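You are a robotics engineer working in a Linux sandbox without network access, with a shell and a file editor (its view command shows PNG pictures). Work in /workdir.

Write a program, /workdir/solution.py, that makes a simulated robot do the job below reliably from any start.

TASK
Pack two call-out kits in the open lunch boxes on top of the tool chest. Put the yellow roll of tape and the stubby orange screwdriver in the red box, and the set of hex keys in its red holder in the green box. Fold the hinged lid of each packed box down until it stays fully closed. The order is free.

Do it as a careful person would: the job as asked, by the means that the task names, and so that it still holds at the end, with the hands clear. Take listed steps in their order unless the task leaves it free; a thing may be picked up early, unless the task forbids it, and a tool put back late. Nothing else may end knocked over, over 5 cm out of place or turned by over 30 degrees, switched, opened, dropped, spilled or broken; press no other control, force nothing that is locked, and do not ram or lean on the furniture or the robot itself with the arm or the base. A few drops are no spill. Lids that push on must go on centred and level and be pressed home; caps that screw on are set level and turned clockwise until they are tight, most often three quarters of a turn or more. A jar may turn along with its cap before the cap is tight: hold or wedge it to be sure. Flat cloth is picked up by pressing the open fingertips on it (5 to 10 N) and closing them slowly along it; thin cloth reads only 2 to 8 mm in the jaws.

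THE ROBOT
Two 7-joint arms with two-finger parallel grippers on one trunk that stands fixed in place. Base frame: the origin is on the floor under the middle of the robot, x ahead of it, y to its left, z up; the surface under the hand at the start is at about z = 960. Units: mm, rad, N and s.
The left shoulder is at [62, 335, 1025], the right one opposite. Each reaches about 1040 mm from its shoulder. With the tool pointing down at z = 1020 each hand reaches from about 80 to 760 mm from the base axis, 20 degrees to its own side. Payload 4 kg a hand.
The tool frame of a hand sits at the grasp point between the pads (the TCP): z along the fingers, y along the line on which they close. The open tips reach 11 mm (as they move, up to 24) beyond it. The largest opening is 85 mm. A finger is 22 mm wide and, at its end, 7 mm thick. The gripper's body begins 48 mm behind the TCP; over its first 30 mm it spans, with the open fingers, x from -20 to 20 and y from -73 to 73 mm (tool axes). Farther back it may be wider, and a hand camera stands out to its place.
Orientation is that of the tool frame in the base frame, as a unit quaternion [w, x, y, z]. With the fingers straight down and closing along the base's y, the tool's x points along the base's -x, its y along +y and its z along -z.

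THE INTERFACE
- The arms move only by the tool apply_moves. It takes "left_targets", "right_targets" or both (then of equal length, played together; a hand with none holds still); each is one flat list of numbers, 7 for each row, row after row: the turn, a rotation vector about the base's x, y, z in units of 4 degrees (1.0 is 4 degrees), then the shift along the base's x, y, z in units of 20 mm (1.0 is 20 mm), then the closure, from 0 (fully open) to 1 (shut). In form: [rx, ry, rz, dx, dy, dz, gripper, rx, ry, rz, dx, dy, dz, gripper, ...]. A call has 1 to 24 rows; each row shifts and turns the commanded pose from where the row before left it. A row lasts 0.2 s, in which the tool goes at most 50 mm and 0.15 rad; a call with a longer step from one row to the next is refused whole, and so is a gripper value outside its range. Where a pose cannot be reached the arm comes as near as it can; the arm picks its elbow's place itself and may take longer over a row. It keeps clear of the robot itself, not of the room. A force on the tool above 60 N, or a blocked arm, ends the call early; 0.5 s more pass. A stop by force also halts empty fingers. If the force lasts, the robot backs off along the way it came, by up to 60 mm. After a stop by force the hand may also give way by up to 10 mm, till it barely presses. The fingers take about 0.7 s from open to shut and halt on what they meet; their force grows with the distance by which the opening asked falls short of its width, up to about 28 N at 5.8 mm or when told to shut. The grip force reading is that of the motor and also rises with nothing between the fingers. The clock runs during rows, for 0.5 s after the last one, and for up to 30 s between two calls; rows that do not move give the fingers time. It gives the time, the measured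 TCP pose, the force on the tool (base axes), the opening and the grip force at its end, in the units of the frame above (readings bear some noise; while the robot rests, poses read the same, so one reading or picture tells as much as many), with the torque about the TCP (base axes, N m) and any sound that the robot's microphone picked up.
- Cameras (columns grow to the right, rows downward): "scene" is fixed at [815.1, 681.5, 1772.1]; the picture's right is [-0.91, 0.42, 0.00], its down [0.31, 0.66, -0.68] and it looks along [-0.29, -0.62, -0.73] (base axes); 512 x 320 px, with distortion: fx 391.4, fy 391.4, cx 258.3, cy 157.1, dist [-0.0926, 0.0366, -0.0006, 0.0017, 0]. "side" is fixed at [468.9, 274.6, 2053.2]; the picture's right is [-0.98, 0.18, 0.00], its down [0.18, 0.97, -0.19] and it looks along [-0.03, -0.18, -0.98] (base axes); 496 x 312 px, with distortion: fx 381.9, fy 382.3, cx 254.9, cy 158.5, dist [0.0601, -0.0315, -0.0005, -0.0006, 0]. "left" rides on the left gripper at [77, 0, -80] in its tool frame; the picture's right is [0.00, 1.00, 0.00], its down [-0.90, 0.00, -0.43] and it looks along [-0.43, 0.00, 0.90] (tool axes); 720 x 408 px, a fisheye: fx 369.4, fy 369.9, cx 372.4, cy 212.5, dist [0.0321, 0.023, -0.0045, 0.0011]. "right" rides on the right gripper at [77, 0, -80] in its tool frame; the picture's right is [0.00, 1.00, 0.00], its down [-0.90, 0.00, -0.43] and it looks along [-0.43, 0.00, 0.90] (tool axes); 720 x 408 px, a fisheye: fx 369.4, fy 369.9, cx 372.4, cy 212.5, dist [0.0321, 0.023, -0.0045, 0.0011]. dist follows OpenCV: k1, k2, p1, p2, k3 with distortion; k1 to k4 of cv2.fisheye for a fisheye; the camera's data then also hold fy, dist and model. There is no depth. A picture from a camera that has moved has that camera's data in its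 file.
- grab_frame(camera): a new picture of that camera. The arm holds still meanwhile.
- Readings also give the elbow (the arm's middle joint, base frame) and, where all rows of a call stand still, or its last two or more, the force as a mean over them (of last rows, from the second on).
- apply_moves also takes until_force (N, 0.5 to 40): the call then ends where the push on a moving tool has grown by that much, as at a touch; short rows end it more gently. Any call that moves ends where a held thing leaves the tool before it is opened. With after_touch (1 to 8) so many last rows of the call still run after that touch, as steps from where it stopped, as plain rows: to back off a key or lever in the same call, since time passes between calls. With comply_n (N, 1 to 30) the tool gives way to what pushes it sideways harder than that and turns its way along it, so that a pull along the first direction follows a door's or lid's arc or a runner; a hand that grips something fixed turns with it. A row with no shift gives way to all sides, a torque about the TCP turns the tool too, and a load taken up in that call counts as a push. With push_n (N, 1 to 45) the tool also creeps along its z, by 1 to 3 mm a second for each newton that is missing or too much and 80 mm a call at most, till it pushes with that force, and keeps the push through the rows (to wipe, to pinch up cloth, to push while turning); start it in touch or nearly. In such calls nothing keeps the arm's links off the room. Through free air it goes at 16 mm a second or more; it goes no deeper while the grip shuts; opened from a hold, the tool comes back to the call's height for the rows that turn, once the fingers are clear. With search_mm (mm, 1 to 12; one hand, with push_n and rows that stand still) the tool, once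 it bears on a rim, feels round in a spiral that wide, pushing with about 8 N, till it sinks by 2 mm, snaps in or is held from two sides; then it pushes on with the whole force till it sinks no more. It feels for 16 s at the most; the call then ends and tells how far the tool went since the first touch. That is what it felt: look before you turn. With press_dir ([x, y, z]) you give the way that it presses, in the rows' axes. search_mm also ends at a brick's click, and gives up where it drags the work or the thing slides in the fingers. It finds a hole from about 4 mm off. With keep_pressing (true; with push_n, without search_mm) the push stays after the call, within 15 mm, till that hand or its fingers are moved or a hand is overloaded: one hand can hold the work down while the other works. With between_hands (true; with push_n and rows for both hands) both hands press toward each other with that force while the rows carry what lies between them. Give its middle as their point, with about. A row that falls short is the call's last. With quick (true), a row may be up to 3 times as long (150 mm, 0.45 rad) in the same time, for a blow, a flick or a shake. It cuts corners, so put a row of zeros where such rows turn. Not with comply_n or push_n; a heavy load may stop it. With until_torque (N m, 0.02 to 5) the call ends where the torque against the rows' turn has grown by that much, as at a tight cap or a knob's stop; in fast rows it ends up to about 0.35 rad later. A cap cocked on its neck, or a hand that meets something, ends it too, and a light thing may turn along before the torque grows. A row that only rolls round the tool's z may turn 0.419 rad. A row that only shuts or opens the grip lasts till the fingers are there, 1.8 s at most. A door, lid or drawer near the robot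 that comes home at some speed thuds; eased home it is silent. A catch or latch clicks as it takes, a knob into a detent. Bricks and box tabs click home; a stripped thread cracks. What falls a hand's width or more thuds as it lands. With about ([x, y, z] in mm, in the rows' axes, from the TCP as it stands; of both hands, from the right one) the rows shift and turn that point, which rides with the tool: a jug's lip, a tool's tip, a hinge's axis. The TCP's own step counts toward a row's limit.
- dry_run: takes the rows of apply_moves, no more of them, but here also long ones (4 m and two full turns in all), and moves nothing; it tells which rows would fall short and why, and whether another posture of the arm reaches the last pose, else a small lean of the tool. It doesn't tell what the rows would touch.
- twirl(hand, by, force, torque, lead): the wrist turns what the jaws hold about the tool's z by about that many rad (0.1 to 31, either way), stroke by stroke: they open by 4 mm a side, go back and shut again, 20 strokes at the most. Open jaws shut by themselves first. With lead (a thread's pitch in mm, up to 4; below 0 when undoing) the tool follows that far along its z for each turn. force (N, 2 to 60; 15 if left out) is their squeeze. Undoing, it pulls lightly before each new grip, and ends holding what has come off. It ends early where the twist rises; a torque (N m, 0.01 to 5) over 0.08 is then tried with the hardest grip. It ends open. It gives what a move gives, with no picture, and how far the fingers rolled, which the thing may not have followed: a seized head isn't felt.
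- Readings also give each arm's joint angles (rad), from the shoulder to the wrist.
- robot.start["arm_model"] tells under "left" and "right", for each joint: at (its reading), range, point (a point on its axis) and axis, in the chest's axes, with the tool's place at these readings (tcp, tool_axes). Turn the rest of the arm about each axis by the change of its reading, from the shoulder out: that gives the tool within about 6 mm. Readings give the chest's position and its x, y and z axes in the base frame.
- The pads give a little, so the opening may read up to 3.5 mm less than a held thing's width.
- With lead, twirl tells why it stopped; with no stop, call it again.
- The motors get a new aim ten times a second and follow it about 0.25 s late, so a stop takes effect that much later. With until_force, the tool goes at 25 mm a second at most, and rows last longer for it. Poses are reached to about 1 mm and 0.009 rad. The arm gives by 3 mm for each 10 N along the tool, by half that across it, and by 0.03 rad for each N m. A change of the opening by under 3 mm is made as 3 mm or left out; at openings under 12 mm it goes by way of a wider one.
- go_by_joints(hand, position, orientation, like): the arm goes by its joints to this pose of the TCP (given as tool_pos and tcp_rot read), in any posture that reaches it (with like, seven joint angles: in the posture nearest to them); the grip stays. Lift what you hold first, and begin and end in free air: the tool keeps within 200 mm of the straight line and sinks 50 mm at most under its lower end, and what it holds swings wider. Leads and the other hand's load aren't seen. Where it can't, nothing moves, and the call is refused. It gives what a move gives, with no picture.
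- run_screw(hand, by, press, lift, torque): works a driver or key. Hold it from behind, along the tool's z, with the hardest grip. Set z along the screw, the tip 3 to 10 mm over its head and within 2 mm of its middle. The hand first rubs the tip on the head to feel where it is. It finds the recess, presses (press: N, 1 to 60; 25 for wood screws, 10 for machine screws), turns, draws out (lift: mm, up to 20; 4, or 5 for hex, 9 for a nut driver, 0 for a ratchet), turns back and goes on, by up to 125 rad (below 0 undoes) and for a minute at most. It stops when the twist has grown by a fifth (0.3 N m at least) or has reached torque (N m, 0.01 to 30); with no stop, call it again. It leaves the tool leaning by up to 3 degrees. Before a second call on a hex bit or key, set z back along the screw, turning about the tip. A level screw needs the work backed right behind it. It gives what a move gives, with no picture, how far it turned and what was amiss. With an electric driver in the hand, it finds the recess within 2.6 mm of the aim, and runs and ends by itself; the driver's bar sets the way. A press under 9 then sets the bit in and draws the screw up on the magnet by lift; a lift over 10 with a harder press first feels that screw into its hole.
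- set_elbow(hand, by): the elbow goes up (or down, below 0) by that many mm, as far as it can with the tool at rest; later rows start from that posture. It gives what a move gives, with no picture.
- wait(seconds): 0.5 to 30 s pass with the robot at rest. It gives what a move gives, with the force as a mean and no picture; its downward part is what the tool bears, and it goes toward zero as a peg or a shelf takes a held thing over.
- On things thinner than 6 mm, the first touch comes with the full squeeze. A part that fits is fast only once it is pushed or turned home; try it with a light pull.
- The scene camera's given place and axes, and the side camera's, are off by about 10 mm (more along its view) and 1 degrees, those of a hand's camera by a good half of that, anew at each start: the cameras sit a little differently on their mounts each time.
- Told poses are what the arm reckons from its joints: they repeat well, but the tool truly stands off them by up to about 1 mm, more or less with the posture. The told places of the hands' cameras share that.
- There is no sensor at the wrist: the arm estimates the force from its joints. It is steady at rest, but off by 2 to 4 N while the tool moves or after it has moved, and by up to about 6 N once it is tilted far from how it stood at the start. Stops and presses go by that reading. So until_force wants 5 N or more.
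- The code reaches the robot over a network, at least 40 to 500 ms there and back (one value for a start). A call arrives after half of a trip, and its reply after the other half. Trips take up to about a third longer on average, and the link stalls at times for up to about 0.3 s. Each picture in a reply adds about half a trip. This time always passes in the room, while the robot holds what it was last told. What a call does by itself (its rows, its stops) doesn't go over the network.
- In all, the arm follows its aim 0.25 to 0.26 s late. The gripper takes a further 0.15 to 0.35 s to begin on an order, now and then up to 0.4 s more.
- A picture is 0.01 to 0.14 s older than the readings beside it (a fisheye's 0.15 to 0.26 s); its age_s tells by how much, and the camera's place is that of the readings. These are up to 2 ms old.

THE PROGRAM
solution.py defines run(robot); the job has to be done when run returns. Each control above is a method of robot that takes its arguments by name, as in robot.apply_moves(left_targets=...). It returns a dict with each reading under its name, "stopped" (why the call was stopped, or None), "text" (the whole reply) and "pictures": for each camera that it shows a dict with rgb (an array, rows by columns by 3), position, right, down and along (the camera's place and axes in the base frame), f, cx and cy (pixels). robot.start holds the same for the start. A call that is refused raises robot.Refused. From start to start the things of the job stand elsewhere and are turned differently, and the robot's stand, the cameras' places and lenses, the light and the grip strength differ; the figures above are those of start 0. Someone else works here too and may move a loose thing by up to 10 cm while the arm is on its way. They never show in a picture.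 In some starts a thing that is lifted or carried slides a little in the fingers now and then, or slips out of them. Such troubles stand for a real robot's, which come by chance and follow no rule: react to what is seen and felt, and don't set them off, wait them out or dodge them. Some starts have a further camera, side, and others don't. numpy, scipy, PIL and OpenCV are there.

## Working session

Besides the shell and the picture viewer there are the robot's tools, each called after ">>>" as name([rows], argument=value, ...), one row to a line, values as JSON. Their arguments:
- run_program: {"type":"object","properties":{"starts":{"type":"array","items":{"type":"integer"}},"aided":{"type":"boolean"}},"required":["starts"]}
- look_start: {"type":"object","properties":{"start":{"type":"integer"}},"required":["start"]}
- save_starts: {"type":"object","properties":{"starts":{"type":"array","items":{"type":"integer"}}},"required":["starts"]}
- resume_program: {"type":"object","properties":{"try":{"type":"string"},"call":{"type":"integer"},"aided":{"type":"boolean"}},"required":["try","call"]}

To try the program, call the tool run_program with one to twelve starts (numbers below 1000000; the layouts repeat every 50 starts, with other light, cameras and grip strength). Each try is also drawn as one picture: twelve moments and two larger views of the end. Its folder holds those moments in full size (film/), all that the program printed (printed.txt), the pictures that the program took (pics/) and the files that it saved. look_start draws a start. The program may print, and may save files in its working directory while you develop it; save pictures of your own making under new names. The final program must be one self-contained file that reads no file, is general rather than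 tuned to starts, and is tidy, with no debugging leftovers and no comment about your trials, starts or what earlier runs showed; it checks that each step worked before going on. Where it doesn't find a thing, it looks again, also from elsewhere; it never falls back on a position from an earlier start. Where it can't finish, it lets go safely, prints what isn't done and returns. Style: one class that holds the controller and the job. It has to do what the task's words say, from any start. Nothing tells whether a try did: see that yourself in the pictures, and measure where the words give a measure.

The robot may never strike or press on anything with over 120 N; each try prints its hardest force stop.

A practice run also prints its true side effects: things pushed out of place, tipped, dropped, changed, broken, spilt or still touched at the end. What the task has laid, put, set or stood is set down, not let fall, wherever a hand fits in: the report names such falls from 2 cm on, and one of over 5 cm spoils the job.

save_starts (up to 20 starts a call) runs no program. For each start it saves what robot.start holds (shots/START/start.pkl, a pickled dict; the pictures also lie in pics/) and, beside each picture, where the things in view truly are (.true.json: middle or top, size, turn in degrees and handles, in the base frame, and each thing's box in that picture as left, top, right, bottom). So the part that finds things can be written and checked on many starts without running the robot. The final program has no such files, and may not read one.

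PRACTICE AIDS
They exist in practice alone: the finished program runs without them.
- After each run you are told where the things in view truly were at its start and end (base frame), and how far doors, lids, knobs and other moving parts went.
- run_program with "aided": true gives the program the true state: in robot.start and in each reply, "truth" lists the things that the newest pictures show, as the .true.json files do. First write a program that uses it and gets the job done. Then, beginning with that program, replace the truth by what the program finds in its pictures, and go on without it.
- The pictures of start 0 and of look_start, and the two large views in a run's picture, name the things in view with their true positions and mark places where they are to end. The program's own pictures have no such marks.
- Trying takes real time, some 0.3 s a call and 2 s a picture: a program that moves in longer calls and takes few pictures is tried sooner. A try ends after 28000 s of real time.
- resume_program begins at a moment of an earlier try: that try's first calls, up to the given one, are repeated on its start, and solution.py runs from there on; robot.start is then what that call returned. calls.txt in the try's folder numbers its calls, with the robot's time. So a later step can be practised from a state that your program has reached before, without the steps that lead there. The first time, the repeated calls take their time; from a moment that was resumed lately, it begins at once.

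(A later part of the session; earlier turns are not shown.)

```bash
sed -n 400,780p /workdir/solution.py
```

```text
    def rough_scores(self, marks, poses, sights):
        """Scores on the blurred maps, lowered where little is shown."""
        score, shown = np.hstack([self.agreement(marks, part, sights, "coarse")
                                  for part in np.array_split(poses, len(poses) // 300 + 1)])
        return score * ramp(shown, -0.7, 0.8)

    def polish(self, shape, pose, sights, steps=(4, 2, 1, 0.5)):
        """Climbs to the best match near a pose; gives the pose, its score and the share shown."""
        x, y, spin = combos((0, -1, 1), (0, -1, 1), (0, -1, 1) if shape.symmetry < 24 else (0,))
        for step in steps:
            for _ in range(6):
                poses = pose @ shift(step * x, step * y) @ turn(z=step * spin / shape.radius)
                score, shown = self.agreement(shape.marks[:150], poses, sights,
                                              "coarse" if step > 3 else "fine")
                best = score.argmax()
                pose = poses[best]
                if best == 0:
                    break
        return pose, score[best], shown[best]

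    def support(self, x, y):
        """Height of what a small thing rests on: the floor of a box, or the mat."""
        z = np.full(np.shape(x), MAT)
        for box in self.boxes:
            if box.pose is not None:
                local = moved(np.linalg.inv(box.pose), np.stack([x, y, z], -1).reshape(-1, 3))
                z = z + BOX_FLOOR * (np.abs(local[:, :2]) < BOX[:2]).all(1).reshape(z.shape)
        return z

    def candidates(self, shape, sights, spots, keep, count):
        """The best distinct matches of a shape near the spots: pose, score, share shown."""
        marks = shape.marks[:120]
        spun = np.vstack([self.posed(part, turn(z=2.4 * i))
                          for i, part in enumerate(np.array_split(np.vstack([marks, marks]), 30))])
        rough = self.rough_scores(spun, spots, sights)
        yaws = turn(z=np.arange(24 // shape.symmetry) * np.pi / 12)
        poses = (spots[np.argsort(-rough)[:keep], None] @ yaws).reshape(-1, 4, 4)
        score = self.rough_scores(marks, poses, sights)
        found = []
        for _ in range(count):
            first = poses[score.argmax()]
            match = self.polish(shape, first, sights, (8, 4, 2, 1, 0.5))
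            if all(self.apart(match[0], other[0], shape) > 0.2 * shape.radius for other in found):
                found.append(match)
            for pose in (first, match[0]):
                score[self.apart(poses, pose, shape) < 0.5 * shape.radius] = 0
        return sorted(found, key=lambda match: -match[1])

    @staticmethod
    def apart(poses, pose, shape):
        """About how far the shape's points lie apart between the poses."""
        gap = np.linalg.norm(poses[..., :3, 3] - pose[:3, 3], axis=-1)
        spin = np.linalg.norm(poses[..., :3, 0] - pose[:3, 0], axis=-1)
        return gap + shape.radius * spin * (shape.symmetry < 24)

    def mat_spots(self, step, margin):
        """Positions all over the chest's top."""
        x, y = combos(*[np.arange(margin - half, half - margin + 1, step) for half in CHEST])
        return self.chest.pose @ shift(x, y)

    def find_chest(self, views):
        """Searches for the chest's top by its blue rim."""
        sights = [(view, self.cover(view, self.chest)) for view in views]
        x, y, yaw = combos(np.arange(450, 780, 8), np.arange(-160, 161, 8), np.array([-4, 0, 4]) * DEG)
        poses, shape = shift(x, y, MAT) @ turn(z=yaw), self.chest.shape
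        score = self.rough_scores(shape.marks[:120], poses, sights)
        pose, score, _ = self.polish(shape, poses[score.argmax()], sights)
        if score > 0.4:
            self.chest.pose, self.chest.lost = pose, False

    def find_small(self, thing, views):
        """Searches the whole top for an item or the socket.

        What has fallen, or is not found lying flat, may be propped up: that takes a survey's views to tell.
        """
        sights = [(view, self.cover(view, thing)) for view in views]
        solids = self.solids(other for other in self.besides(thing) if not other.lost)
        spots = self.mat_spots(8, 12)
        spots[:, 2, 3] = self.support(spots[:, 0, 3], spots[:, 1, 3])
        gaps = self.distance(spots[:, :3, 3] + (0, 0, 22), solids)
        matches = [(-np.inf, None, 0, 0, thing.shape)]

        def match(shape, spots, count, most_room):
            # A thing of one colour cannot be made out in a box of that colour.
            alike = [self.column(box) for box in self.boxes if (shape.marks[:, 6] == box.colour).all()]
            spots = spots[self.distance(spots[:, :3, 3], alike) > 8]
            for pose, score, shown in self.candidates(shape, sights, spots, 150, count):
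                room = self.ball_room(pose, self.item_balls(shape), solids).min()
                if -7 < room < most_room and self.distance(pose[:3, 3], alike) > 4:
                    merit = (score * ramp(shown, -0.7, 0.8) - shape.least) / (1 - shape.least)
                    matches.append((merit, pose, score, shown, shape))
            return max(matches, key=lambda found: found[0])

        for shape in thing.shapes:
            best = match(shape, spots[gaps > 8], 8, np.inf)
        surveyed = len(views) > 2
        if surveyed and (thing.dropped or best[0] < 0):
            for shape in thing.propped:
                on_edge = shape.slant[2, 2] < 0.1
                best = match(shape, spots[(gaps < 60) | on_edge], 3, np.inf if on_edge else 10)
        _, pose, score, shown, shape = best
        thing.lost = score < shape.least + (0 if surveyed else 0.1) or shown < 0.5
        if not thing.lost:
            thing.pose, thing.shape = pose, shape

    def track_small(self, thing, views, measure):
        """Checks an item or the socket where it was last seen, and searches if it is gone.

        Small changes of its pose are taken over only on request, as a chance view may be a poor one.
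        """
        if not thing.lost:
            sights = [(view, self.cover(view, thing)) for view in views]
            pose, score, shown = self.polish(thing.shape, thing.pose, sights)
            if shown < 0.6:
                return
            plainly_moved = shown > 0.8 and self.apart(pose, thing.pose, thing.shape) > 15
            if score > thing.shape.least and (measure or plainly_moved):
                thing.pose = pose
            if score > thing.shape.least / (1 if measure else 2):
                return
        thing.lost = True
        if len(views) > 2 or not thing.dropped:
            self.find_small(thing, views)

    # ------------------------------------------------------------------ box outlines

    def box_parts(self, angle):
        """Corners of the convex parts of a box: its base and its lid, as one part if that is down."""
        base, lid = (np.vstack([outline(*BOX, z, inset) for z, inset in rings])
                     for rings in (BOX_RINGS, LID_RINGS))
        parts = base, moved(self.lid_pose(angle), lid)
        return parts if angle > 15 * DEG else [np.vstack(parts)]

    @staticmethod
    def silhouette(eye, parts):
        """Points on the outline of convex parts: two corners and a share between them."""
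        def flat(points, basis):
            local = (points - eye) @ basis
            return np.float32(local[:, :2] / np.maximum(local[:, 2:], 1) * 400), local[:, 2]

        hulls, first = [], 0
        for part in parts:
            along = part.mean(0) - eye
            along /= np.linalg.norm(along)
            across = np.cross(along, (1, 0.01, 0))
            across /= np.linalg.norm(across)
            basis = np.c_[across, np.cross(along, across), along]
            points, depth = flat(part, basis)
            order = cv2.convexHull(points, returnPoints=False)[:, 0]
            if depth.min() > 10:
                hulls.append((basis, points[order], order + first))
            first += len(part)
        corners, samples = np.vstack(parts), [np.zeros((0, 3))]
        for basis, _, order in hulls:
            rows = []
            for i, j in zip(order, np.roll(order, -1)):
                count = int(np.linalg.norm(corners[i] - corners[j]) / 8 + 0.7)
                rows += [(i, j, (k + 0.5) / count) for k in range(count)]
            rows = np.array(rows)
            points = KitPacker.between(corners, rows)
            for other, hull, _ in hulls:
                if other is not basis:
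                    rows = rows[[cv2.pointPolygonTest(hull, (float(u), float(v)), True) < -8 * 400 / abs(depth)
                                 for (u, v), depth in zip(*flat(points, other))]]
            samples.append(rows)
        return np.vstack(samples)

    @staticmethod
    def between(corners, rows):
        first, second = corners[rows[:, 0].astype(int)], corners[rows[:, 1].astype(int)]
        return first + rows[:, 2:] * (second - first)

    def edges(self, view, cover, colour, parts, window):
        """Looks across a box's expected outline for the edge of its colour."""
        corners = np.vstack(parts)
        rows = self.silhouette(self.camera(view)[:3, 3], parts)
        pixels, distance = self.project(view, self.between(corners, rows))
        visible = self.in_sight(view, cover, pixels, distance)[0]
        rows, pixels = rows[visible], pixels[visible]
        per_mm = np.clip(view.picture["f"] / distance[visible], 0.8, 3)[:, None]
        tangent = self.project(view, self.between(corners, rows + (0, 0, 0.01)))[0] - pixels
        normal = tangent[:, ::-1] * (1, -1) / np.linalg.norm(tangent, axis=1, keepdims=True)
        offsets = np.arange(-window - 3, window + 3.1, 0.5)
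        probes = pixels[:, None] + offsets[:, None] * (normal * per_mm)[:, None]
        tint, inside, telling = (map_coordinates(np.float32(layer), probes.T[::-1], order=1, cval=np.nan).T
                                 for layer in (*view.tint[colour], view.telling))
        telling = telling[:, 2 * window] > 0.5      # taken just within the outline
        offsets = offsets[6:-6]
        fall = np.where((inside[:, :-12] > 0.5) & (inside[:, 12:] < 0.5), tint[:, 4:-8] - tint[:, 8:-4], 0)
        peak = (fall * np.exp(-0.5 * (offsets / window) ** 2)).argmax(1)
        top = fall[np.arange(len(peak)), peak]
        weight = np.maximum(fall - top[:, None] / 2, 0) * (np.abs(offsets - offsets[peak, None]) < 2.6)
        offset = weight @ offsets / (weight.sum(1) + 1e-6)
        found = top > 6
        blank = telling & (inside.max(1) < 0.5)
        return SimpleNamespace(counts=((telling | found).sum(), found.sum(), blank.sum()),
                               rows=rows[found], normal=(normal / per_mm)[found],
                               pixels=(pixels + offset[:, None] * normal * per_mm)[found])

    def fit_boxes(self, boxes, views, windows, lid_spread, calibrate=False):
        """Fits poses and lids (and the cameras' mounts) to the outlines in the views.

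        Gives for each view how many outline points were in sight, were found, and were far from any
        of the colour. Points in deep shadow or glare count only where they are found.
        """
        covers = [[self.cover(view, box) for view in views] for box in boxes]
        starts = [(box.pose, box.shape.angle) for box in boxes]
        values = np.zeros(4 * len(boxes))
        spread = np.tile([20, 20, 20, lid_spread], len(boxes))
        if calibrate:
            values = np.concatenate([values, *self.mount.values()])
            spread = np.concatenate([spread, np.tile([5, 5, 5, 10, 10, 10], 2)])

        def assume(values):
            if calibrate:
                self.mount = dict(zip(SIDE, values[-12:].reshape(2, 6)))
            changes = values[:4 * len(boxes)].reshape(-1, 4)
            return [(pose @ shift(x, y) @ turn(z=spin / 100), angle + lid / 100)
                    for (pose, angle), (x, y, spin, lid) in zip(starts, changes)]

        def parts(values):
            return [[moved(pose, part) for part in self.box_parts(angle)]
                    for pose, angle in assume(values)]

        def misses(values):
            result = []
            for shape, row in zip(parts(values), seen):
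                for view, edge in zip(views, row):
                    pixels = self.project(view, self.between(np.vstack(shape), edge.rows))[0]
                    result.append(((pixels - edge.pixels) * edge.normal).sum(1))
            return np.concatenate(result)

        for window in windows:
            seen = [[self.edges(view, cover, box.colour, shape, window)
                     for view, cover in zip(views, row)]
                    for box, shape, row in zip(boxes, parts(values), covers)]
            miss = misses(values)
            slope = np.stack([misses(values + 1e-3 * unit) - miss for unit in np.eye(len(values))], 1) / 1e-3
            step = np.zeros(len(values))
            for _ in range(4):
                weighted = slope.T / (1 + (4 * (miss + slope @ step) / window) ** 2)
                step = -np.linalg.solve(weighted @ slope + np.diag(spread ** -2),
                                        weighted @ miss + values / spread ** 2)
            values = values + step
        for box, (pose, angle) in zip(boxes, assume(values)):
            box.pose, box.shape = pose, self.box_shape(box.colour, angle)
        return np.sum([[edge.counts for edge in row] for row in seen], axis=0)

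    def find_box(self, box, views, calibrate=False):
        """Searches the whole top for a box, first with its lid as it was last seen."""
        sights = [(view, self.cover(view, box)) for view in views]
        mount, last = self.mount, box.pose
        fits = [(0.65, True, last, box.shape, mount)]
        angles = sorted((0, 35 * DEG, 70 * DEG, LID_OPEN), key=lambda angle: abs(angle - box.shape.angle))
        shapes = (self.box_shape(box.colour, angle) for angle in angles)
        guesses = ((match[0], shape) for shape in shapes
                   for match in self.candidates(shape, sights, self.mat_spots(20, 50), 500, 14))
        for pose, shape in guesses:
            if shape.angle == 0 and last is not None and pose[:3, 0] @ last[:3, 0] < 0:
                pose = pose @ turn(z=np.pi)     # the outline of a closed box does not tell its front from its back
            box.pose, box.shape = pose, shape
            expected, found, _ = self.fit_boxes([box], views, (30, 20, 14, 8, 5, 4), 10.0, calibrate).sum(0)
            fits.append((found / (expected + 20), False, box.pose, box.shape, self.mount))
            self.mount = mount
            if fits[-1][0] > 0.8:
                break
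        score, box.lost, box.pose, box.shape, self.mount = max(fits, key=lambda fit: fit[0])

    def track_box(self, box, views):
        """Checks a box where it was last seen, follows a small shift, and searches if a view shows it gone.

        What a chance pair of views finds is only a guess, until a survey bears it out.
        """
        if not box.lost:
            pose, shape = box.pose, box.shape
            matched = self.fit_boxes([box], views, (2,), 0.3)[:, 1].sum()
            expected, found, blank = self.fit_boxes([box], views, (10, 6, 4), 0.3).T
            gone = (blank > 0.15 * expected + 4).any()
            if gone or found.sum() < max(0.7 * expected.sum(), 1.1 * matched + 8, 24):
                box.pose, box.shape = pose, shape
            if not gone:
                return
        self.find_box(box, views)
        box.lost = box.lost or len(views) <= 2

    # ------------------------------------------------------------------ the arms' shape

    def tool(self, hand):
        w, x, y, z = self.state[hand + "_tcp_rot"]
        return shift(*self.state[hand + "_tool_pos"]) @ turn(*Rotation.from_quat([x, y, z, w]).as_rotvec())

    def gap(self, hand):
        return self.state[hand + "_finger_gap"]

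    @staticmethod
    def tip(gap):
        """How far the fingertips reach beyond the TCP at an opening."""
        return 24.3 - 57 * (1 - np.sqrt(1 - ((gap / 2 - 5) / 57) ** 2))

    def hand_balls(self, gap):
        """The hand as balls in the tool's frame (x, y, z, radius), those of the pads first."""
        tip, y = self.tip(gap), gap / 2
        finger = [(x, y + 3.7, tip - back, 3.7) for back in (3.7, 12) for x in (-7.5, 0, 7.5)]
        finger += [(x, y + r, tip - back, r) for back, r in ((22, 5), (33, 6.5)) for x in (-5.5, 5.5)]
        links = [(x, side, z, r) for x in (-6, 6) for side, z, r in (
            (y + 16, tip - 52, 15), (y * 0.6 + 30, tip / 2 - 60, 16), (45 + 0.16 * y, -72, 18))]
        rest = [(0, 18, -70, 24), (-44, 10, -89, 17), (-44, 10, -106, 17), (58, 28, -150, 24)]
        paired = np.array(finger + links + rest)
        paired = np.stack([paired, paired * (1, -1, 1, 1)], 1).reshape(-1, 4)
        single = [(0, 0, z, 41) for z in range(-100, -251, -30)]
        single += [(0, 0, -280, 48), (0, 0, -HAND, 56), (83, 0, -92, 28), (55, 0, -108, 15), (58, 0, -150, 24)]
        return np.vstack([paired, single])

    def arm_now(self, hand):
        """Balls that cover a hand and its forearm as they stand."""
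        tool, balls = self.tool(hand), self.hand_balls(self.gap(hand))
        forearm = np.linspace((tool @ (0, 0, -HAND, 1))[:3], self.state[hand + "_elbow"], 6)[1:]
        return np.vstack([np.c_[moved(tool, balls[:, :3]), balls[:, 3] + 4], np.c_[forearm, np.full(5, 52)]])

    def posture(self, hand, poses):
        """Joint angles that reach the poses with the elbow up, the elbows, and the arm's span."""
        arm = poses[:, :3, 3] - HAND * poses[:, :3, 2] - self.shoulder[hand]
        span = np.linalg.norm(arm, axis=1)
        heading = np.arctan2(arm[:, 1], arm[:, 0])
        bend = np.arccos(np.clip((span ** 2 - UPPER_ARM ** 2 - FOREARM ** 2) / (2 * UPPER_ARM * FOREARM), -1, 1))
        lean = (np.arctan2(np.hypot(arm[:, 0], arm[:, 1]), arm[:, 2])
                - np.arctan2(FOREARM * np.sin(bend), UPPER_ARM + FOREARM * np.cos(bend)))
        forearm = turn(z=heading) @ turn(y=lean + bend)
        wrist, side = forearm.swapaxes(1, 2) @ poses, SIDE[hand]
        joints = np.c_[-side * heading, lean, 0 * lean, bend,
                       side * np.arctan2(wrist[:, 1, 2], wrist[:, 0, 2]),
                       np.arccos(np.clip(wrist[:, 2, 2], -1, 1)),
                       side * np.arctan2(-wrist[:, 2, 1], wrist[:, 2, 0])]
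        return joints, forearm[:, :3, 2], span

    def strain(self, hand, poses):
        """The cost of coming near the end of the arm's reach or of a joint's range."""
        joints, _, span = self.posture(hand, poses)
        spent = np.c_[(span - 680) / 48, (joints[:, 3] - 2.1) / 0.3, (np.abs(joints[:, 4]) - 1.2) / 0.8,
                      (joints[:, 5] - 1.7) / 0.28, (0.6 - joints[:, 5]) / 0.4, (np.abs(joints[:, 6]) - 1.7) / 0.9]
        upright = 2 * np.maximum(0.15 - joints[:, 1], 0)
        return 2 * (np.maximum(spent, 0) ** 3).sum(1) + upright + BARRED * (spent > 1).any(1)

    def bearing(self, hand, x, y):
        """The turn about the vertical from a hand's shoulder toward a place."""
        return turn(z=np.arctan2(y - self.shoulder[hand][1], x - self.shoulder[hand][0]))

    def to_poses(self, hand, coords):
        """Poses from x, y, z, the tool's outward and sideways lean, and its roll."""
        x, y, z, outward, sideways, roll = np.transpose(coords)
        return shift(x, y, z) @ self.bearing(hand, x, y) @ turn(sideways, -outward) @ DOWN @ turn(z=roll)

    def to_coords(self, hand, pose):
        """The inverse of to_poses."""
        local = self.bearing(hand, *pose[:2, 3]).T @ pose
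        level = np.hypot(*local[:2, 2]) + 1e-9
        outward, sideways = local[:2, 2] * np.arctan2(level, -local[2, 2]) / level
        rest = (turn(sideways, -outward) @ DOWN).T @ local
        return np.r_[pose[:3, 3], outward, sideways, np.arctan2(rest[1, 0], rest[0, 0])]

    @staticmethod
    def station(hand, spot):
        """The pose for a parking place or a lookout."""
        side = SIDE[hand]
        x, y, z, heading, tilt, roll = np.multiply(spot, (1, side, 1, side * DEG, DEG, side * DEG))
        return shift(x, y, z) @ turn(z=heading) @ turn(y=-tilt) @ DOWN @ turn(z=roll)

    # ------------------------------------------------------------------ clearance

    def besides(self, ignored):
        """The chest and all things on it but one."""
        return [thing for thing in [self.chest] + self.things if thing is not ignored]

    @staticmethod
    def solids(things):
        """The slabs of the things, each with the pose of its owner."""
        return [(thing.pose, slab) for thing in things if thing.pose is not None for slab in thing.shape.slabs]

    def obstacles(self, hand, ignored):
        """All that a hand can run into, but for one thing; the other hand counts as parked."""
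```

```bash
sed -n 780,1140p /workdir/solution.py
```

```text
        """All that a hand can run into, but for one thing; the other hand counts as parked."""
        parked = self.station(OTHER[hand], PARK), self.slab(shift(z=-370), 105, 105, 105, 395, edge=60)
        return self.solids(self.besides(ignored)) + [parked]

    @staticmethod
    def distance(points, solids):
        """Signed distance of each point from the nearest solid."""
        flat_points = np.float32(points).reshape(-1, 3).T
        nearest = np.full(flat_points.shape[1], 1000, np.float32)
        for owner, slab in solids:
            inverse = np.float32(np.linalg.inv(owner @ slab.pose))
            x, y, z = inverse[:3, :3] @ flat_points + inverse[:3, 3:]
            x, y = np.abs(x) - (slab.a - slab.corner), np.abs(y) - (slab.b - slab.corner)
            out = np.sqrt(np.maximum(x, 0) ** 2 + np.maximum(y, 0) ** 2) + np.minimum(np.maximum(x, y), 0)
            out -= slab.corner
            if slab.wall:
                out = np.abs(out + slab.wall / 2) - slab.wall / 2
            edge = np.float32(slab.edge) * (z > slab.height / 2)
            out, up = out + edge, np.maximum(z - slab.height, -z) + edge
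            gap = np.sqrt(np.maximum(out, 0) ** 2 + np.maximum(up, 0) ** 2) + np.minimum(np.maximum(out, up), 0)
            nearest = np.minimum(nearest, gap - edge)
        return nearest.reshape(points.shape[:-1])

    def ball_room(self, poses, balls, solids):
        """Distance from the solids of each ball, as each pose carries it."""
        return self.distance(moved(poses, balls[:, :3]), solids) - balls[:, 3]

    def hand_room(self, hand, poses, gap, solids):
        """Distance of hand and forearm from the solids and, but for the pads, from the mat."""
        balls = self.hand_balls(gap)
        points = moved(poses, balls[:, :3])
        wrist = poses[:, :3, 3] - HAND * poses[:, :3, 2]
        forearm = wrist[:, None] - self.posture(hand, poses)[1][:, None] * np.array([[70], [140], [210]])
        points, radius = np.concatenate([points, forearm], 1), np.r_[balls[:, 3], [56] * 3]
        over_mat = (points[:, PADS:, 2] - radius[PADS:]).min(1) - MAT
        return np.minimum((self.distance(points, solids) - radius).min(1), over_mat)

    def pinches(self, poses, width, opening, solids):
        """Whether the fingers would meet the mat or one of the solids as they close on an item."""
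        swept = np.vstack([self.hand_balls(gap)[:FINGERS] for gap in np.linspace(width, opening, 3)])
        mat = self.chest.pose, self.slab(shift(z=-100), *CHEST, 1, 100)
        return self.ball_room(poses, swept, solids + [mat]).min(-1) < 1

    @staticmethod
    def item_balls(shape):
        """Balls along the upper and lower outline of an item."""
        balls = []
        for slab in shape.slabs:
            radius = min(5, slab.b)
            for z in (radius, slab.height - radius):
                points = moved(slab.pose, around(slab.a, slab.b, slab.corner, z, radius, 11))
                balls.append(np.c_[points, np.full(len(points), radius)])
        return np.vstack(balls)

    def column(self, box):
        """The space in, over and under a box, as a solid."""
        return box.pose, self.slab(shift(z=-100), *BOX, 300)

    def inside(self, item, box):
        """Whether all of an item lies within the walls of a box."""
        return self.ball_room(item.pose, self.item_balls(item.shape) * (1, 1, 1, 0), [self.column(box)]).max() < 0

    # ------------------------------------------------------------------ planning

    def approaches(self, hand, poses, costs, gap, solids, load=None, load_poses=None):
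        """Adds to the costs that of the best straight way out from each pose; gives those ways too.

        The shape of a load, at one of its poses for each, has to come out along with the hand.
        """
        total, ways = np.full(len(poses), np.inf), np.zeros((len(poses), 3))
        costs = costs + self.strain(hand, poses) + sum(3 * (offset(poses, pose) < 25) for pose in self.failed)
        chosen = np.flatnonzero(costs < BARRED)
        if not len(chosen):
            return total, ways
        room = self.hand_room(hand, poses[chosen], gap, solids)
        best = np.argsort(costs[chosen] + risk(room))[:24]
        chosen, room = chosen[best], room[best]
        for slant in (0, 0.5, 1):
            way = (0, 0, 1 - slant) - slant * poses[chosen, :3, 2]
            way *= HOVER / np.linalg.norm(way, axis=1, keepdims=True)
            rises = shift(*(np.linspace(1 / 6, 1, 6)[:, None, None] * way).T.swapaxes(1, 2))
            along = rises @ poses[chosen]
            rooms = np.minimum(room, self.hand_room(hand, along.reshape(-1, 4, 4), gap, solids).reshape(6, -1))
            risks = risk(rooms) + BARRED * (rooms < 0.5)
            if load:
                risks += risk(self.ball_room(rises @ load_poses[chosen], self.item_balls(load), solids).min(2))
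            for count, penalty in ((6, 0), (3, 2)):
                cost = (costs[chosen] + self.strain(hand, along[count - 1]) + risks[:count].max(0)
                        + penalty + 0.05 * slant)
                better = cost < total[chosen]
                total[chosen[better]], ways[chosen[better]] = cost[better], way[better] * count / 6
        return total, ways

    def grasps(self, hand, item):
        """Ways to take hold of an item, the best first.

        The hand may tilt between the pads and, on a long item, sway a little round it.
        """
        shape, solids = item.shape.flat, self.obstacles(hand, item)
        yaws, sways = (np.arange(0, 360, 15), [0]) if shape.symmetry == 24 else ([0, 180], [0, -9, 9, -18, 18])
        yaw, sway, tilt, hold = combos(np.radians(yaws), np.radians(sways),
                                       np.radians([-30, -20, -10, 0, 10, 20, 28, 36, 44]), shape.holds)
        lowest = 4 + 11 * np.abs(np.sin(tilt)) + 26 * np.abs(np.sin(sway))     # middle of the fingertips
        depth = np.maximum(6, (shape.height / 2 - lowest) / np.cos(tilt))
        grips = (shift(hold, 0, lowest + depth * np.cos(tilt)) @ turn(z=yaw) @ turn(y=-tilt)
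                 @ DOWN @ shift(z=depth - self.tip(shape.width)))
        reaches = item.shape.slant @ shift(z=shape.height / 2) @ turn(x=sway) @ shift(z=-shape.height / 2) @ grips
        costs = 1.5 * tilt ** 2 + 5 * np.abs(sway) + (np.abs(hold - shape.holds[0]) / 20) ** 2
        kinds = np.c_[tilt, hold, yaw * (shape.symmetry < 24)]
        options = []
        for kind in np.unique(tilt):
            part = np.flatnonzero(tilt == kind)
            for opening in {min(shape.width + 2 * margin, WIDE) for margin in (4, 9, 16)}:
                slack = (opening - shape.width - shape.height * np.abs(sway[part])) / 2
                poses = item.pose @ reaches[part]
                cost = costs[part] + risk(slack + 3) + BARRED * self.pinches(poses, shape.width, opening, solids)
                cost, ways = self.approaches(hand, poses, cost, opening, solids, item.shape,
                                             np.tile(item.pose, (len(part), 1, 1)))
                options += [SimpleNamespace(hand=hand, item=item, cost=c, reach=reaches[i], grip=grips[i], way=way,
                                            opening=opening, kind=tuple(kinds[i]))
                            for i, c, way in zip(part, cost, ways) if c < BARRED]
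        return sorted(options, key=lambda option: option.cost)

    def spots(self, hand, item, half):
        """Poses in which an item can be set down, and their costs.

        half is 0 for all of its box, 1 or -1 for one end of it, and None for the mat.
        """
        box = item.box
        if half is None:
            poses = (self.mat_spots(35, 70)[:, None] @ turn(z=np.arange(12) * np.pi / 6)).reshape(-1, 4, 4)
            poses = poses[self.support(poses[:, 0, 3], poses[:, 1, 3]) == MAT]
            costs = np.linalg.norm(poses[:, :2, 3] - (520, 0.5 * box.pose[1, 3]), axis=1) / 100
        else:
            x, y, yaw = combos(np.array([46, 56, 66]) * half if half else np.arange(-66, 67, 11),
                               np.arange(-30, 21, 10), np.arange(24) * np.pi / 12)
            poses, costs = box.pose @ shift(x, y, BOX_FLOOR) @ turn(z=yaw), np.zeros(len(x))
        room = self.ball_room(poses, self.item_balls(item.shape.flat), self.obstacles(hand, item)).min(1)
        free = room > (3 if half is not None else 20)
        return poses[free], (costs + risk(room))[free]

    def best_place(self, hand, item, grip, spots):
        """The best of the spots for an item held in this way."""
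        poses, costs = spots
        if not len(poses):
            return SimpleNamespace(cost=np.inf)
        costs = costs + 0.1 * np.abs(self.posture(hand, poses @ grip)[0][:, 6])
        cost, ways = self.approaches(hand, poses @ grip, costs, item.shape.width + 10,
                                     self.obstacles(hand, item), item.shape.flat, poses)
        best = cost.argmin()
        return SimpleNamespace(cost=cost[best], pose=poses[best], way=ways[best])

    def best_transfer(self, grasps, half):
        """The cheapest pair of a grasp and a place that goes with it."""
        best, places, spots = SimpleNamespace(cost=BARRED), {}, {}
        for grasp in grasps:
            if grasp.cost >= best.cost:
                break
            hand, item, key = grasp.hand, grasp.item, (grasp.hand, grasp.kind)
            if hand not in spots:
                spots[hand] = self.spots(hand, item, half)
            if key not in places:
                places[key] = self.best_place(hand, item, grasp.grip, spots[hand])
            if grasp.cost + places[key].cost < best.cost:
                best = SimpleNamespace(cost=grasp.cost + places[key].cost, grasp=grasp, half=half,
                                       place=places[key])
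        return best

    def plan_packing(self, items, aside=False):
        """The easiest item to pack next, or else to set aside for a new grasp.

        The first of two items for a box leaves one end of it free.
        """
        grasps = {item.name: sorted((grasp for hand in SIDE for grasp in self.grasps(hand, item)),
                                    key=lambda grasp: grasp.cost) for item in items}
        if aside:
            return cheapest(self.best_transfer(options, None) for options in grasps.values())
        plans = []
        for box in self.boxes:
            names = [item.name for item in items if item.box is box]
            if len(names) == 1:
                plans.append(self.best_transfer(grasps[names[0]], 0))
            elif names:
                splits = [[self.best_transfer(grasps[name], half * end) for name, end in zip(names, (1, -1))]
                          for half in (1, -1)]
                plans += min(splits, key=lambda pair: sum(plan.cost for plan in pair))
        return cheapest(plans)

    def touching(self, poses, way, solids):
        """Backs the shut hand out of solids along a way until it just touches them.

        Gives the poses, the room of each ball, the points that touch and the normals there.
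        """
        balls, share = self.hand_balls(0), np.ones(len(poses))
        for step in 0.5 ** np.arange(1, 8):
            nearer = shift(*np.outer(way, share - step)) @ poses
            share -= step * (self.ball_room(nearer, balls, solids).min(1) > 0)
        poses = shift(*np.outer(way, share)) @ poses
        room = self.ball_room(poses, balls, solids)
        contact = moved(poses, balls[:, :3])[np.arange(len(poses)), room.argmin(1)]
        ahead, behind = (self.distance(contact[:, None] + step * np.eye(3), solids) for step in (0.5, -0.5))
        return poses, room, contact, ahead - behind

    def fingers_on(self, hand, spot, outward, sideways, roll):
        """Poses in which the lowest point of the shut fingers is at a spot."""
        poses = self.to_poses(hand, np.c_[np.tile(spot, (len(roll), 1)), outward, sideways, roll])
        pads = moved(poses, self.hand_balls(0)[:PADS, :3])
        lowest = pads[np.arange(len(roll)), pads[..., 2].argmin(1)] - (0, 0, 3.7)
        return shift(*(spot - lowest).T) @ poses

    def plan_stroke(self, hand, item, way):
        """A stroke of the shut fingers that pushes an item along a level way."""
        others, ahead = self.obstacles(hand, item), way / np.linalg.norm(way)
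        outward, sideways, roll = np.radians(combos(range(-10, 61, 10), range(-50, 51, 10), range(-135, 136, 15)))
        middle = (item.pose @ (item.shape.holds[0], 0, 5, 1))[:3]
        poses, room, _, normal = self.touching(self.fingers_on(hand, middle, outward, sideways, roll),
                                               -90 * ahead, self.solids([item]))
        costs = (outward ** 2 + sideways ** 2 + 0.1 * np.abs(roll) + 20 * (1 + normal @ ahead) ** 2
                 + risk(room[:, FINGERS:].min(1)) + self.strain(hand, shift(*way) @ poses))
        for share in (0.3, 0.6, 1):
            costs += risk(self.hand_room(hand, shift(*share * way) @ poses, 0, others))
        starts, ends = shift(*-6 * ahead) @ poses, shift(*way - 6 * ahead) @ poses
        costs, ways_in = self.approaches(hand, starts, costs, 0, self.obstacles(hand, None))
        pushed = [(shift(*way) @ item.pose, slab) for slab in item.shape.slabs]
        costs, ways_out = self.approaches(hand, ends, costs, 0, others + pushed)
        i = costs.argmin()
        return SimpleNamespace(cost=costs[i], hand=hand, item=item, way=way,
                               hover=shift(*ways_in[i]) @ starts[i], start=starts[i], end=shift(*way) @ poses[i],
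                               exit=[ends[i], shift(*ways_out[i]) @ ends[i]])

    def plan_pushing(self, item):
        """The easiest push that brings a hemmed-in item to where it can be grasped."""
        start, best = item.pose, SimpleNamespace(cost=BARRED)
        balls, solids = self.item_balls(item.shape), self.solids(self.besides(item))
        for heading, length in zip(*combos(np.radians(range(0, 360, 30)), (20, 45, 75, 120))):
            way = length * (start @ turn(z=heading))[:3, 0]
            room = self.ball_room(shift(*np.outer(way, np.linspace(0, 1, 8))) @ start, balls, solids).min(1)
            if room.min() < min(room[0], 8) - 2:
                continue
            plan = cheapest(self.plan_stroke(hand, item, way) for hand in SIDE)
            if plan.cost < best.cost:
                item.pose = shift(*way) @ start
                plan.cost += min([grasp.cost for hand in SIDE for grasp in self.grasps(hand, item)] + [BARRED])
                item.pose, best = start, cheapest([best, plan])
        return best

    def lid_touches(self, hand, box, trials, others):
        """Judges ways to lay the shut fingers against the back of a lid.

        A trial is x and y on the lid, and the tool's outward lean, sideways lean and roll.
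        Gives costs, the poses at the touch, those just clear of it, and the points that touch.
        """
        angle, balls = box.shape.angle, self.hand_balls(0)
        lid, solids = box.pose @ self.lid_pose(angle), [(box.pose, slab) for slab in self.lid_slabs(angle)]
        tips = moved(lid, np.c_[trials[:, :2], np.full(len(trials), LID_HEIGHT)])
        poses = self.to_poses(hand, np.c_[tips, trials[:, 2:]]) @ shift(z=4 - self.tip(0))
        poses, room, contact, normal = self.touching(poses, 64 * lid[:3, 2], solids)
        opening = np.cross(contact - (box.pose @ (0, *HINGE, 1))[:3], box.pose[:3, 0])
        square = (normal * opening).sum(1) / np.linalg.norm(opening, axis=1)
        overlap = -self.ball_room(poses, balls[:PADS], [(lid, self.slab(shift(z=-500), *BOX, 1000))]).min(1)
        clear = shift(*12 * normal.T) @ poses
        costs = (trials ** 2 @ (1e-4, 0, 0.5, 0.5, 0.03) + 6 * (1 - square) ** 2 + BARRED * (square < 0.35)
                 + risk(overlap - 8) + 0.3 * risk(room[:, PADS:].min(1)) + risk(room[:, FINGERS:].min(1) - 4)
                 + self.strain(hand, clear) + risk(self.hand_room(hand, clear, 0, others) - 10))
        return costs, poses, clear, contact

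    def plan_folding(self, hand, box):
        """An arc on which the shut fingers push a lid from behind until it goes on by itself."""
        others = self.obstacles(hand, box) + [(box.pose, box.shape.slabs[0])]
        low, high = np.array([(-100, -58, 0, -1.1, -2.5), (100, -15, 1.35, 1.1, 2.5)])
        trials = self.rng.uniform(low, high, (2500, 5))
        for spread in (0.1, 0.05):
            best = trials[np.argsort(self.lid_touches(hand, box, trials, others)[0])[:40]]
            trials = np.tile(best, (25, 1)) + spread * (high - low) * self.rng.normal(size=(1000, 5))
            trials = np.vstack([best, trials.clip(low, high)])
        costs, poses, clear, contacts = self.lid_touches(hand, box, trials, others)
        first = box.shape.angle
        angles = np.linspace(first, LID_FALLS if first > LID_FALLS + 10 * DEG else 5 * DEG, 11)
        swings = box.pose @ self.lid_pose(angles) @ np.linalg.inv(box.pose @ self.lid_pose(first))
        lids = [[(box.pose, slab) for slab in self.lid_slabs(angle)] for angle in angles]
        body, best = self.hand_balls(0)[FINGERS:], SimpleNamespace(cost=BARRED)
        for rank, i in enumerate(np.argsort(costs)[:120]):
            if costs[i] >= best.cost or rank > 20 and best.cost < EASY:
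                break
            arc = shift(*(moved(swings, contacts[i:i + 1])[:, 0] - contacts[i]).T) @ poses[i]
            room = min(self.hand_room(hand, arc, 0, others).min(),
                       *(self.ball_room(arc[:k + 1], body, lid).min() for k, lid in enumerate(lids)))
            (entering,), (way_in,) = self.approaches(hand, clear[i:i + 1], 0, 0, others + lids[0])
            (leaving,), (way_out,) = self.approaches(hand, arc[-4:-3], 0, 0, others + lids[-1])
            cost = costs[i] + risk(room) + BARRED * (room < 1) + self.strain(hand, arc).max() + entering + leaving
            if cost < best.cost:
                best = SimpleNamespace(cost=cost, hand=hand, box=box, hover=shift(*way_in) @ clear[i],
                                       clear=clear[i], arc=arc, exit=[arc[-4], shift(*way_out) @ arc[-4]])
        return best

    def plan_pressing(self, hand, box):
        """A pose in which the shut fingers rest on the front of a closed lid."""
        outward, sideways, roll = np.radians(combos(range(0, 51, 10), (0, -20, 20), range(-90, 91, 45)))
        spot = (box.pose @ (0, -42, HINGE[1] + LID_HEIGHT, 1))[:3]
        poses = self.fingers_on(hand, spot, outward, sideways, roll)
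        costs = outward ** 2 + sideways ** 2 + 0.1 * np.abs(roll) + offset(self.tool(hand), poses[0]) / 500
        cost, ways = self.approaches(hand, shift(z=15) @ poses, costs, 0, self.obstacles(hand, None))
        best = cost.argmin()
        return SimpleNamespace(cost=cost[best], hand=hand, box=box, pose=poses[best],
                               hover=shift(*ways[best]) @ shift(z=15) @ poses[best])

    def options(self):
        """What could be done next, as pairs of an action and its plan, the most welcome first."""
        for box in self.boxes:
            if box.shut or box.lost or self.unpacked(box):
                continue
            if box.shape.angle < 10 * DEG:
                yield self.press, cheapest(self.plan_pressing(hand, box) for hand in SIDE)
            else:
                yield self.fold, cheapest(self.plan_folding(hand, box) for hand in SIDE)
        items = [item for item in self.unpacked(*self.boxes)
                 if not item.lost and not item.box.lost and item.box.shape.angle > LID_FALLS]
        if not items:
            return
        yield self.pick, self.plan_packing(items)
        for item in items:
            plan = self.plan_pushing(item)
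            plan.cost += 2
            yield self.push, plan
        plan = self.plan_packing(items, aside=True)
        plan.cost += 2 * EASY
        yield self.pick, plan

    def choose(self):
        """The first easy option, or else the cheapest one; no action if nothing can be done."""
        choices = [(None, SimpleNamespace(cost=BARRED))]
        for choice in self.options():
            choices.append(choice)
            if choice[1].cost < EASY:
                break
        return min(choices, key=lambda choice: choice[1].cost)

    def route(self, hand, start, goal, gap):
        """Poses, a row apart, on straight legs round all obstacles; a load stays low and over the chest."""
        item = self.held and self.held.item
        solids = self.obstacles(hand, item)
        balls = item and self.item_balls(item.shape)

        def judge(coords):
            poses = self.to_poses(hand, coords)
            room = self.hand_room(hand, poses, gap, solids)
            toll = 1 + self.strain(hand, poses)
            if item:
                load = poses @ np.linalg.inv(self.held.grip)
                room = np.minimum(room, self.ball_room(load, balls, solids).min(1))
                spot = (np.linalg.inv(self.chest.pose) @ load)[:, :2, 3]
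                toll += np.maximum(coords[:, 2] - MAT - 90, 0) / 30
                toll += 3 * ramp((CHEST - np.abs(spot)).min(1), 70, 0)
            return toll + 2 * risk(room / 2.5) + BARRED * (room < 4), room

        def leg(i, j):
            return np.linspace(nodes[i], nodes[j], int(lengths[i, j] / 10) + 2)

        ends = np.array([self.to_coords(hand, start), self.to_coords(hand, goal)])
        exits = [self.to_coords(hand, pose) for end in (start, goal) for far in (40, 90, 150, 220)
                 for pose in (shift(z=far) @ end, end @ shift(z=-far))]
```

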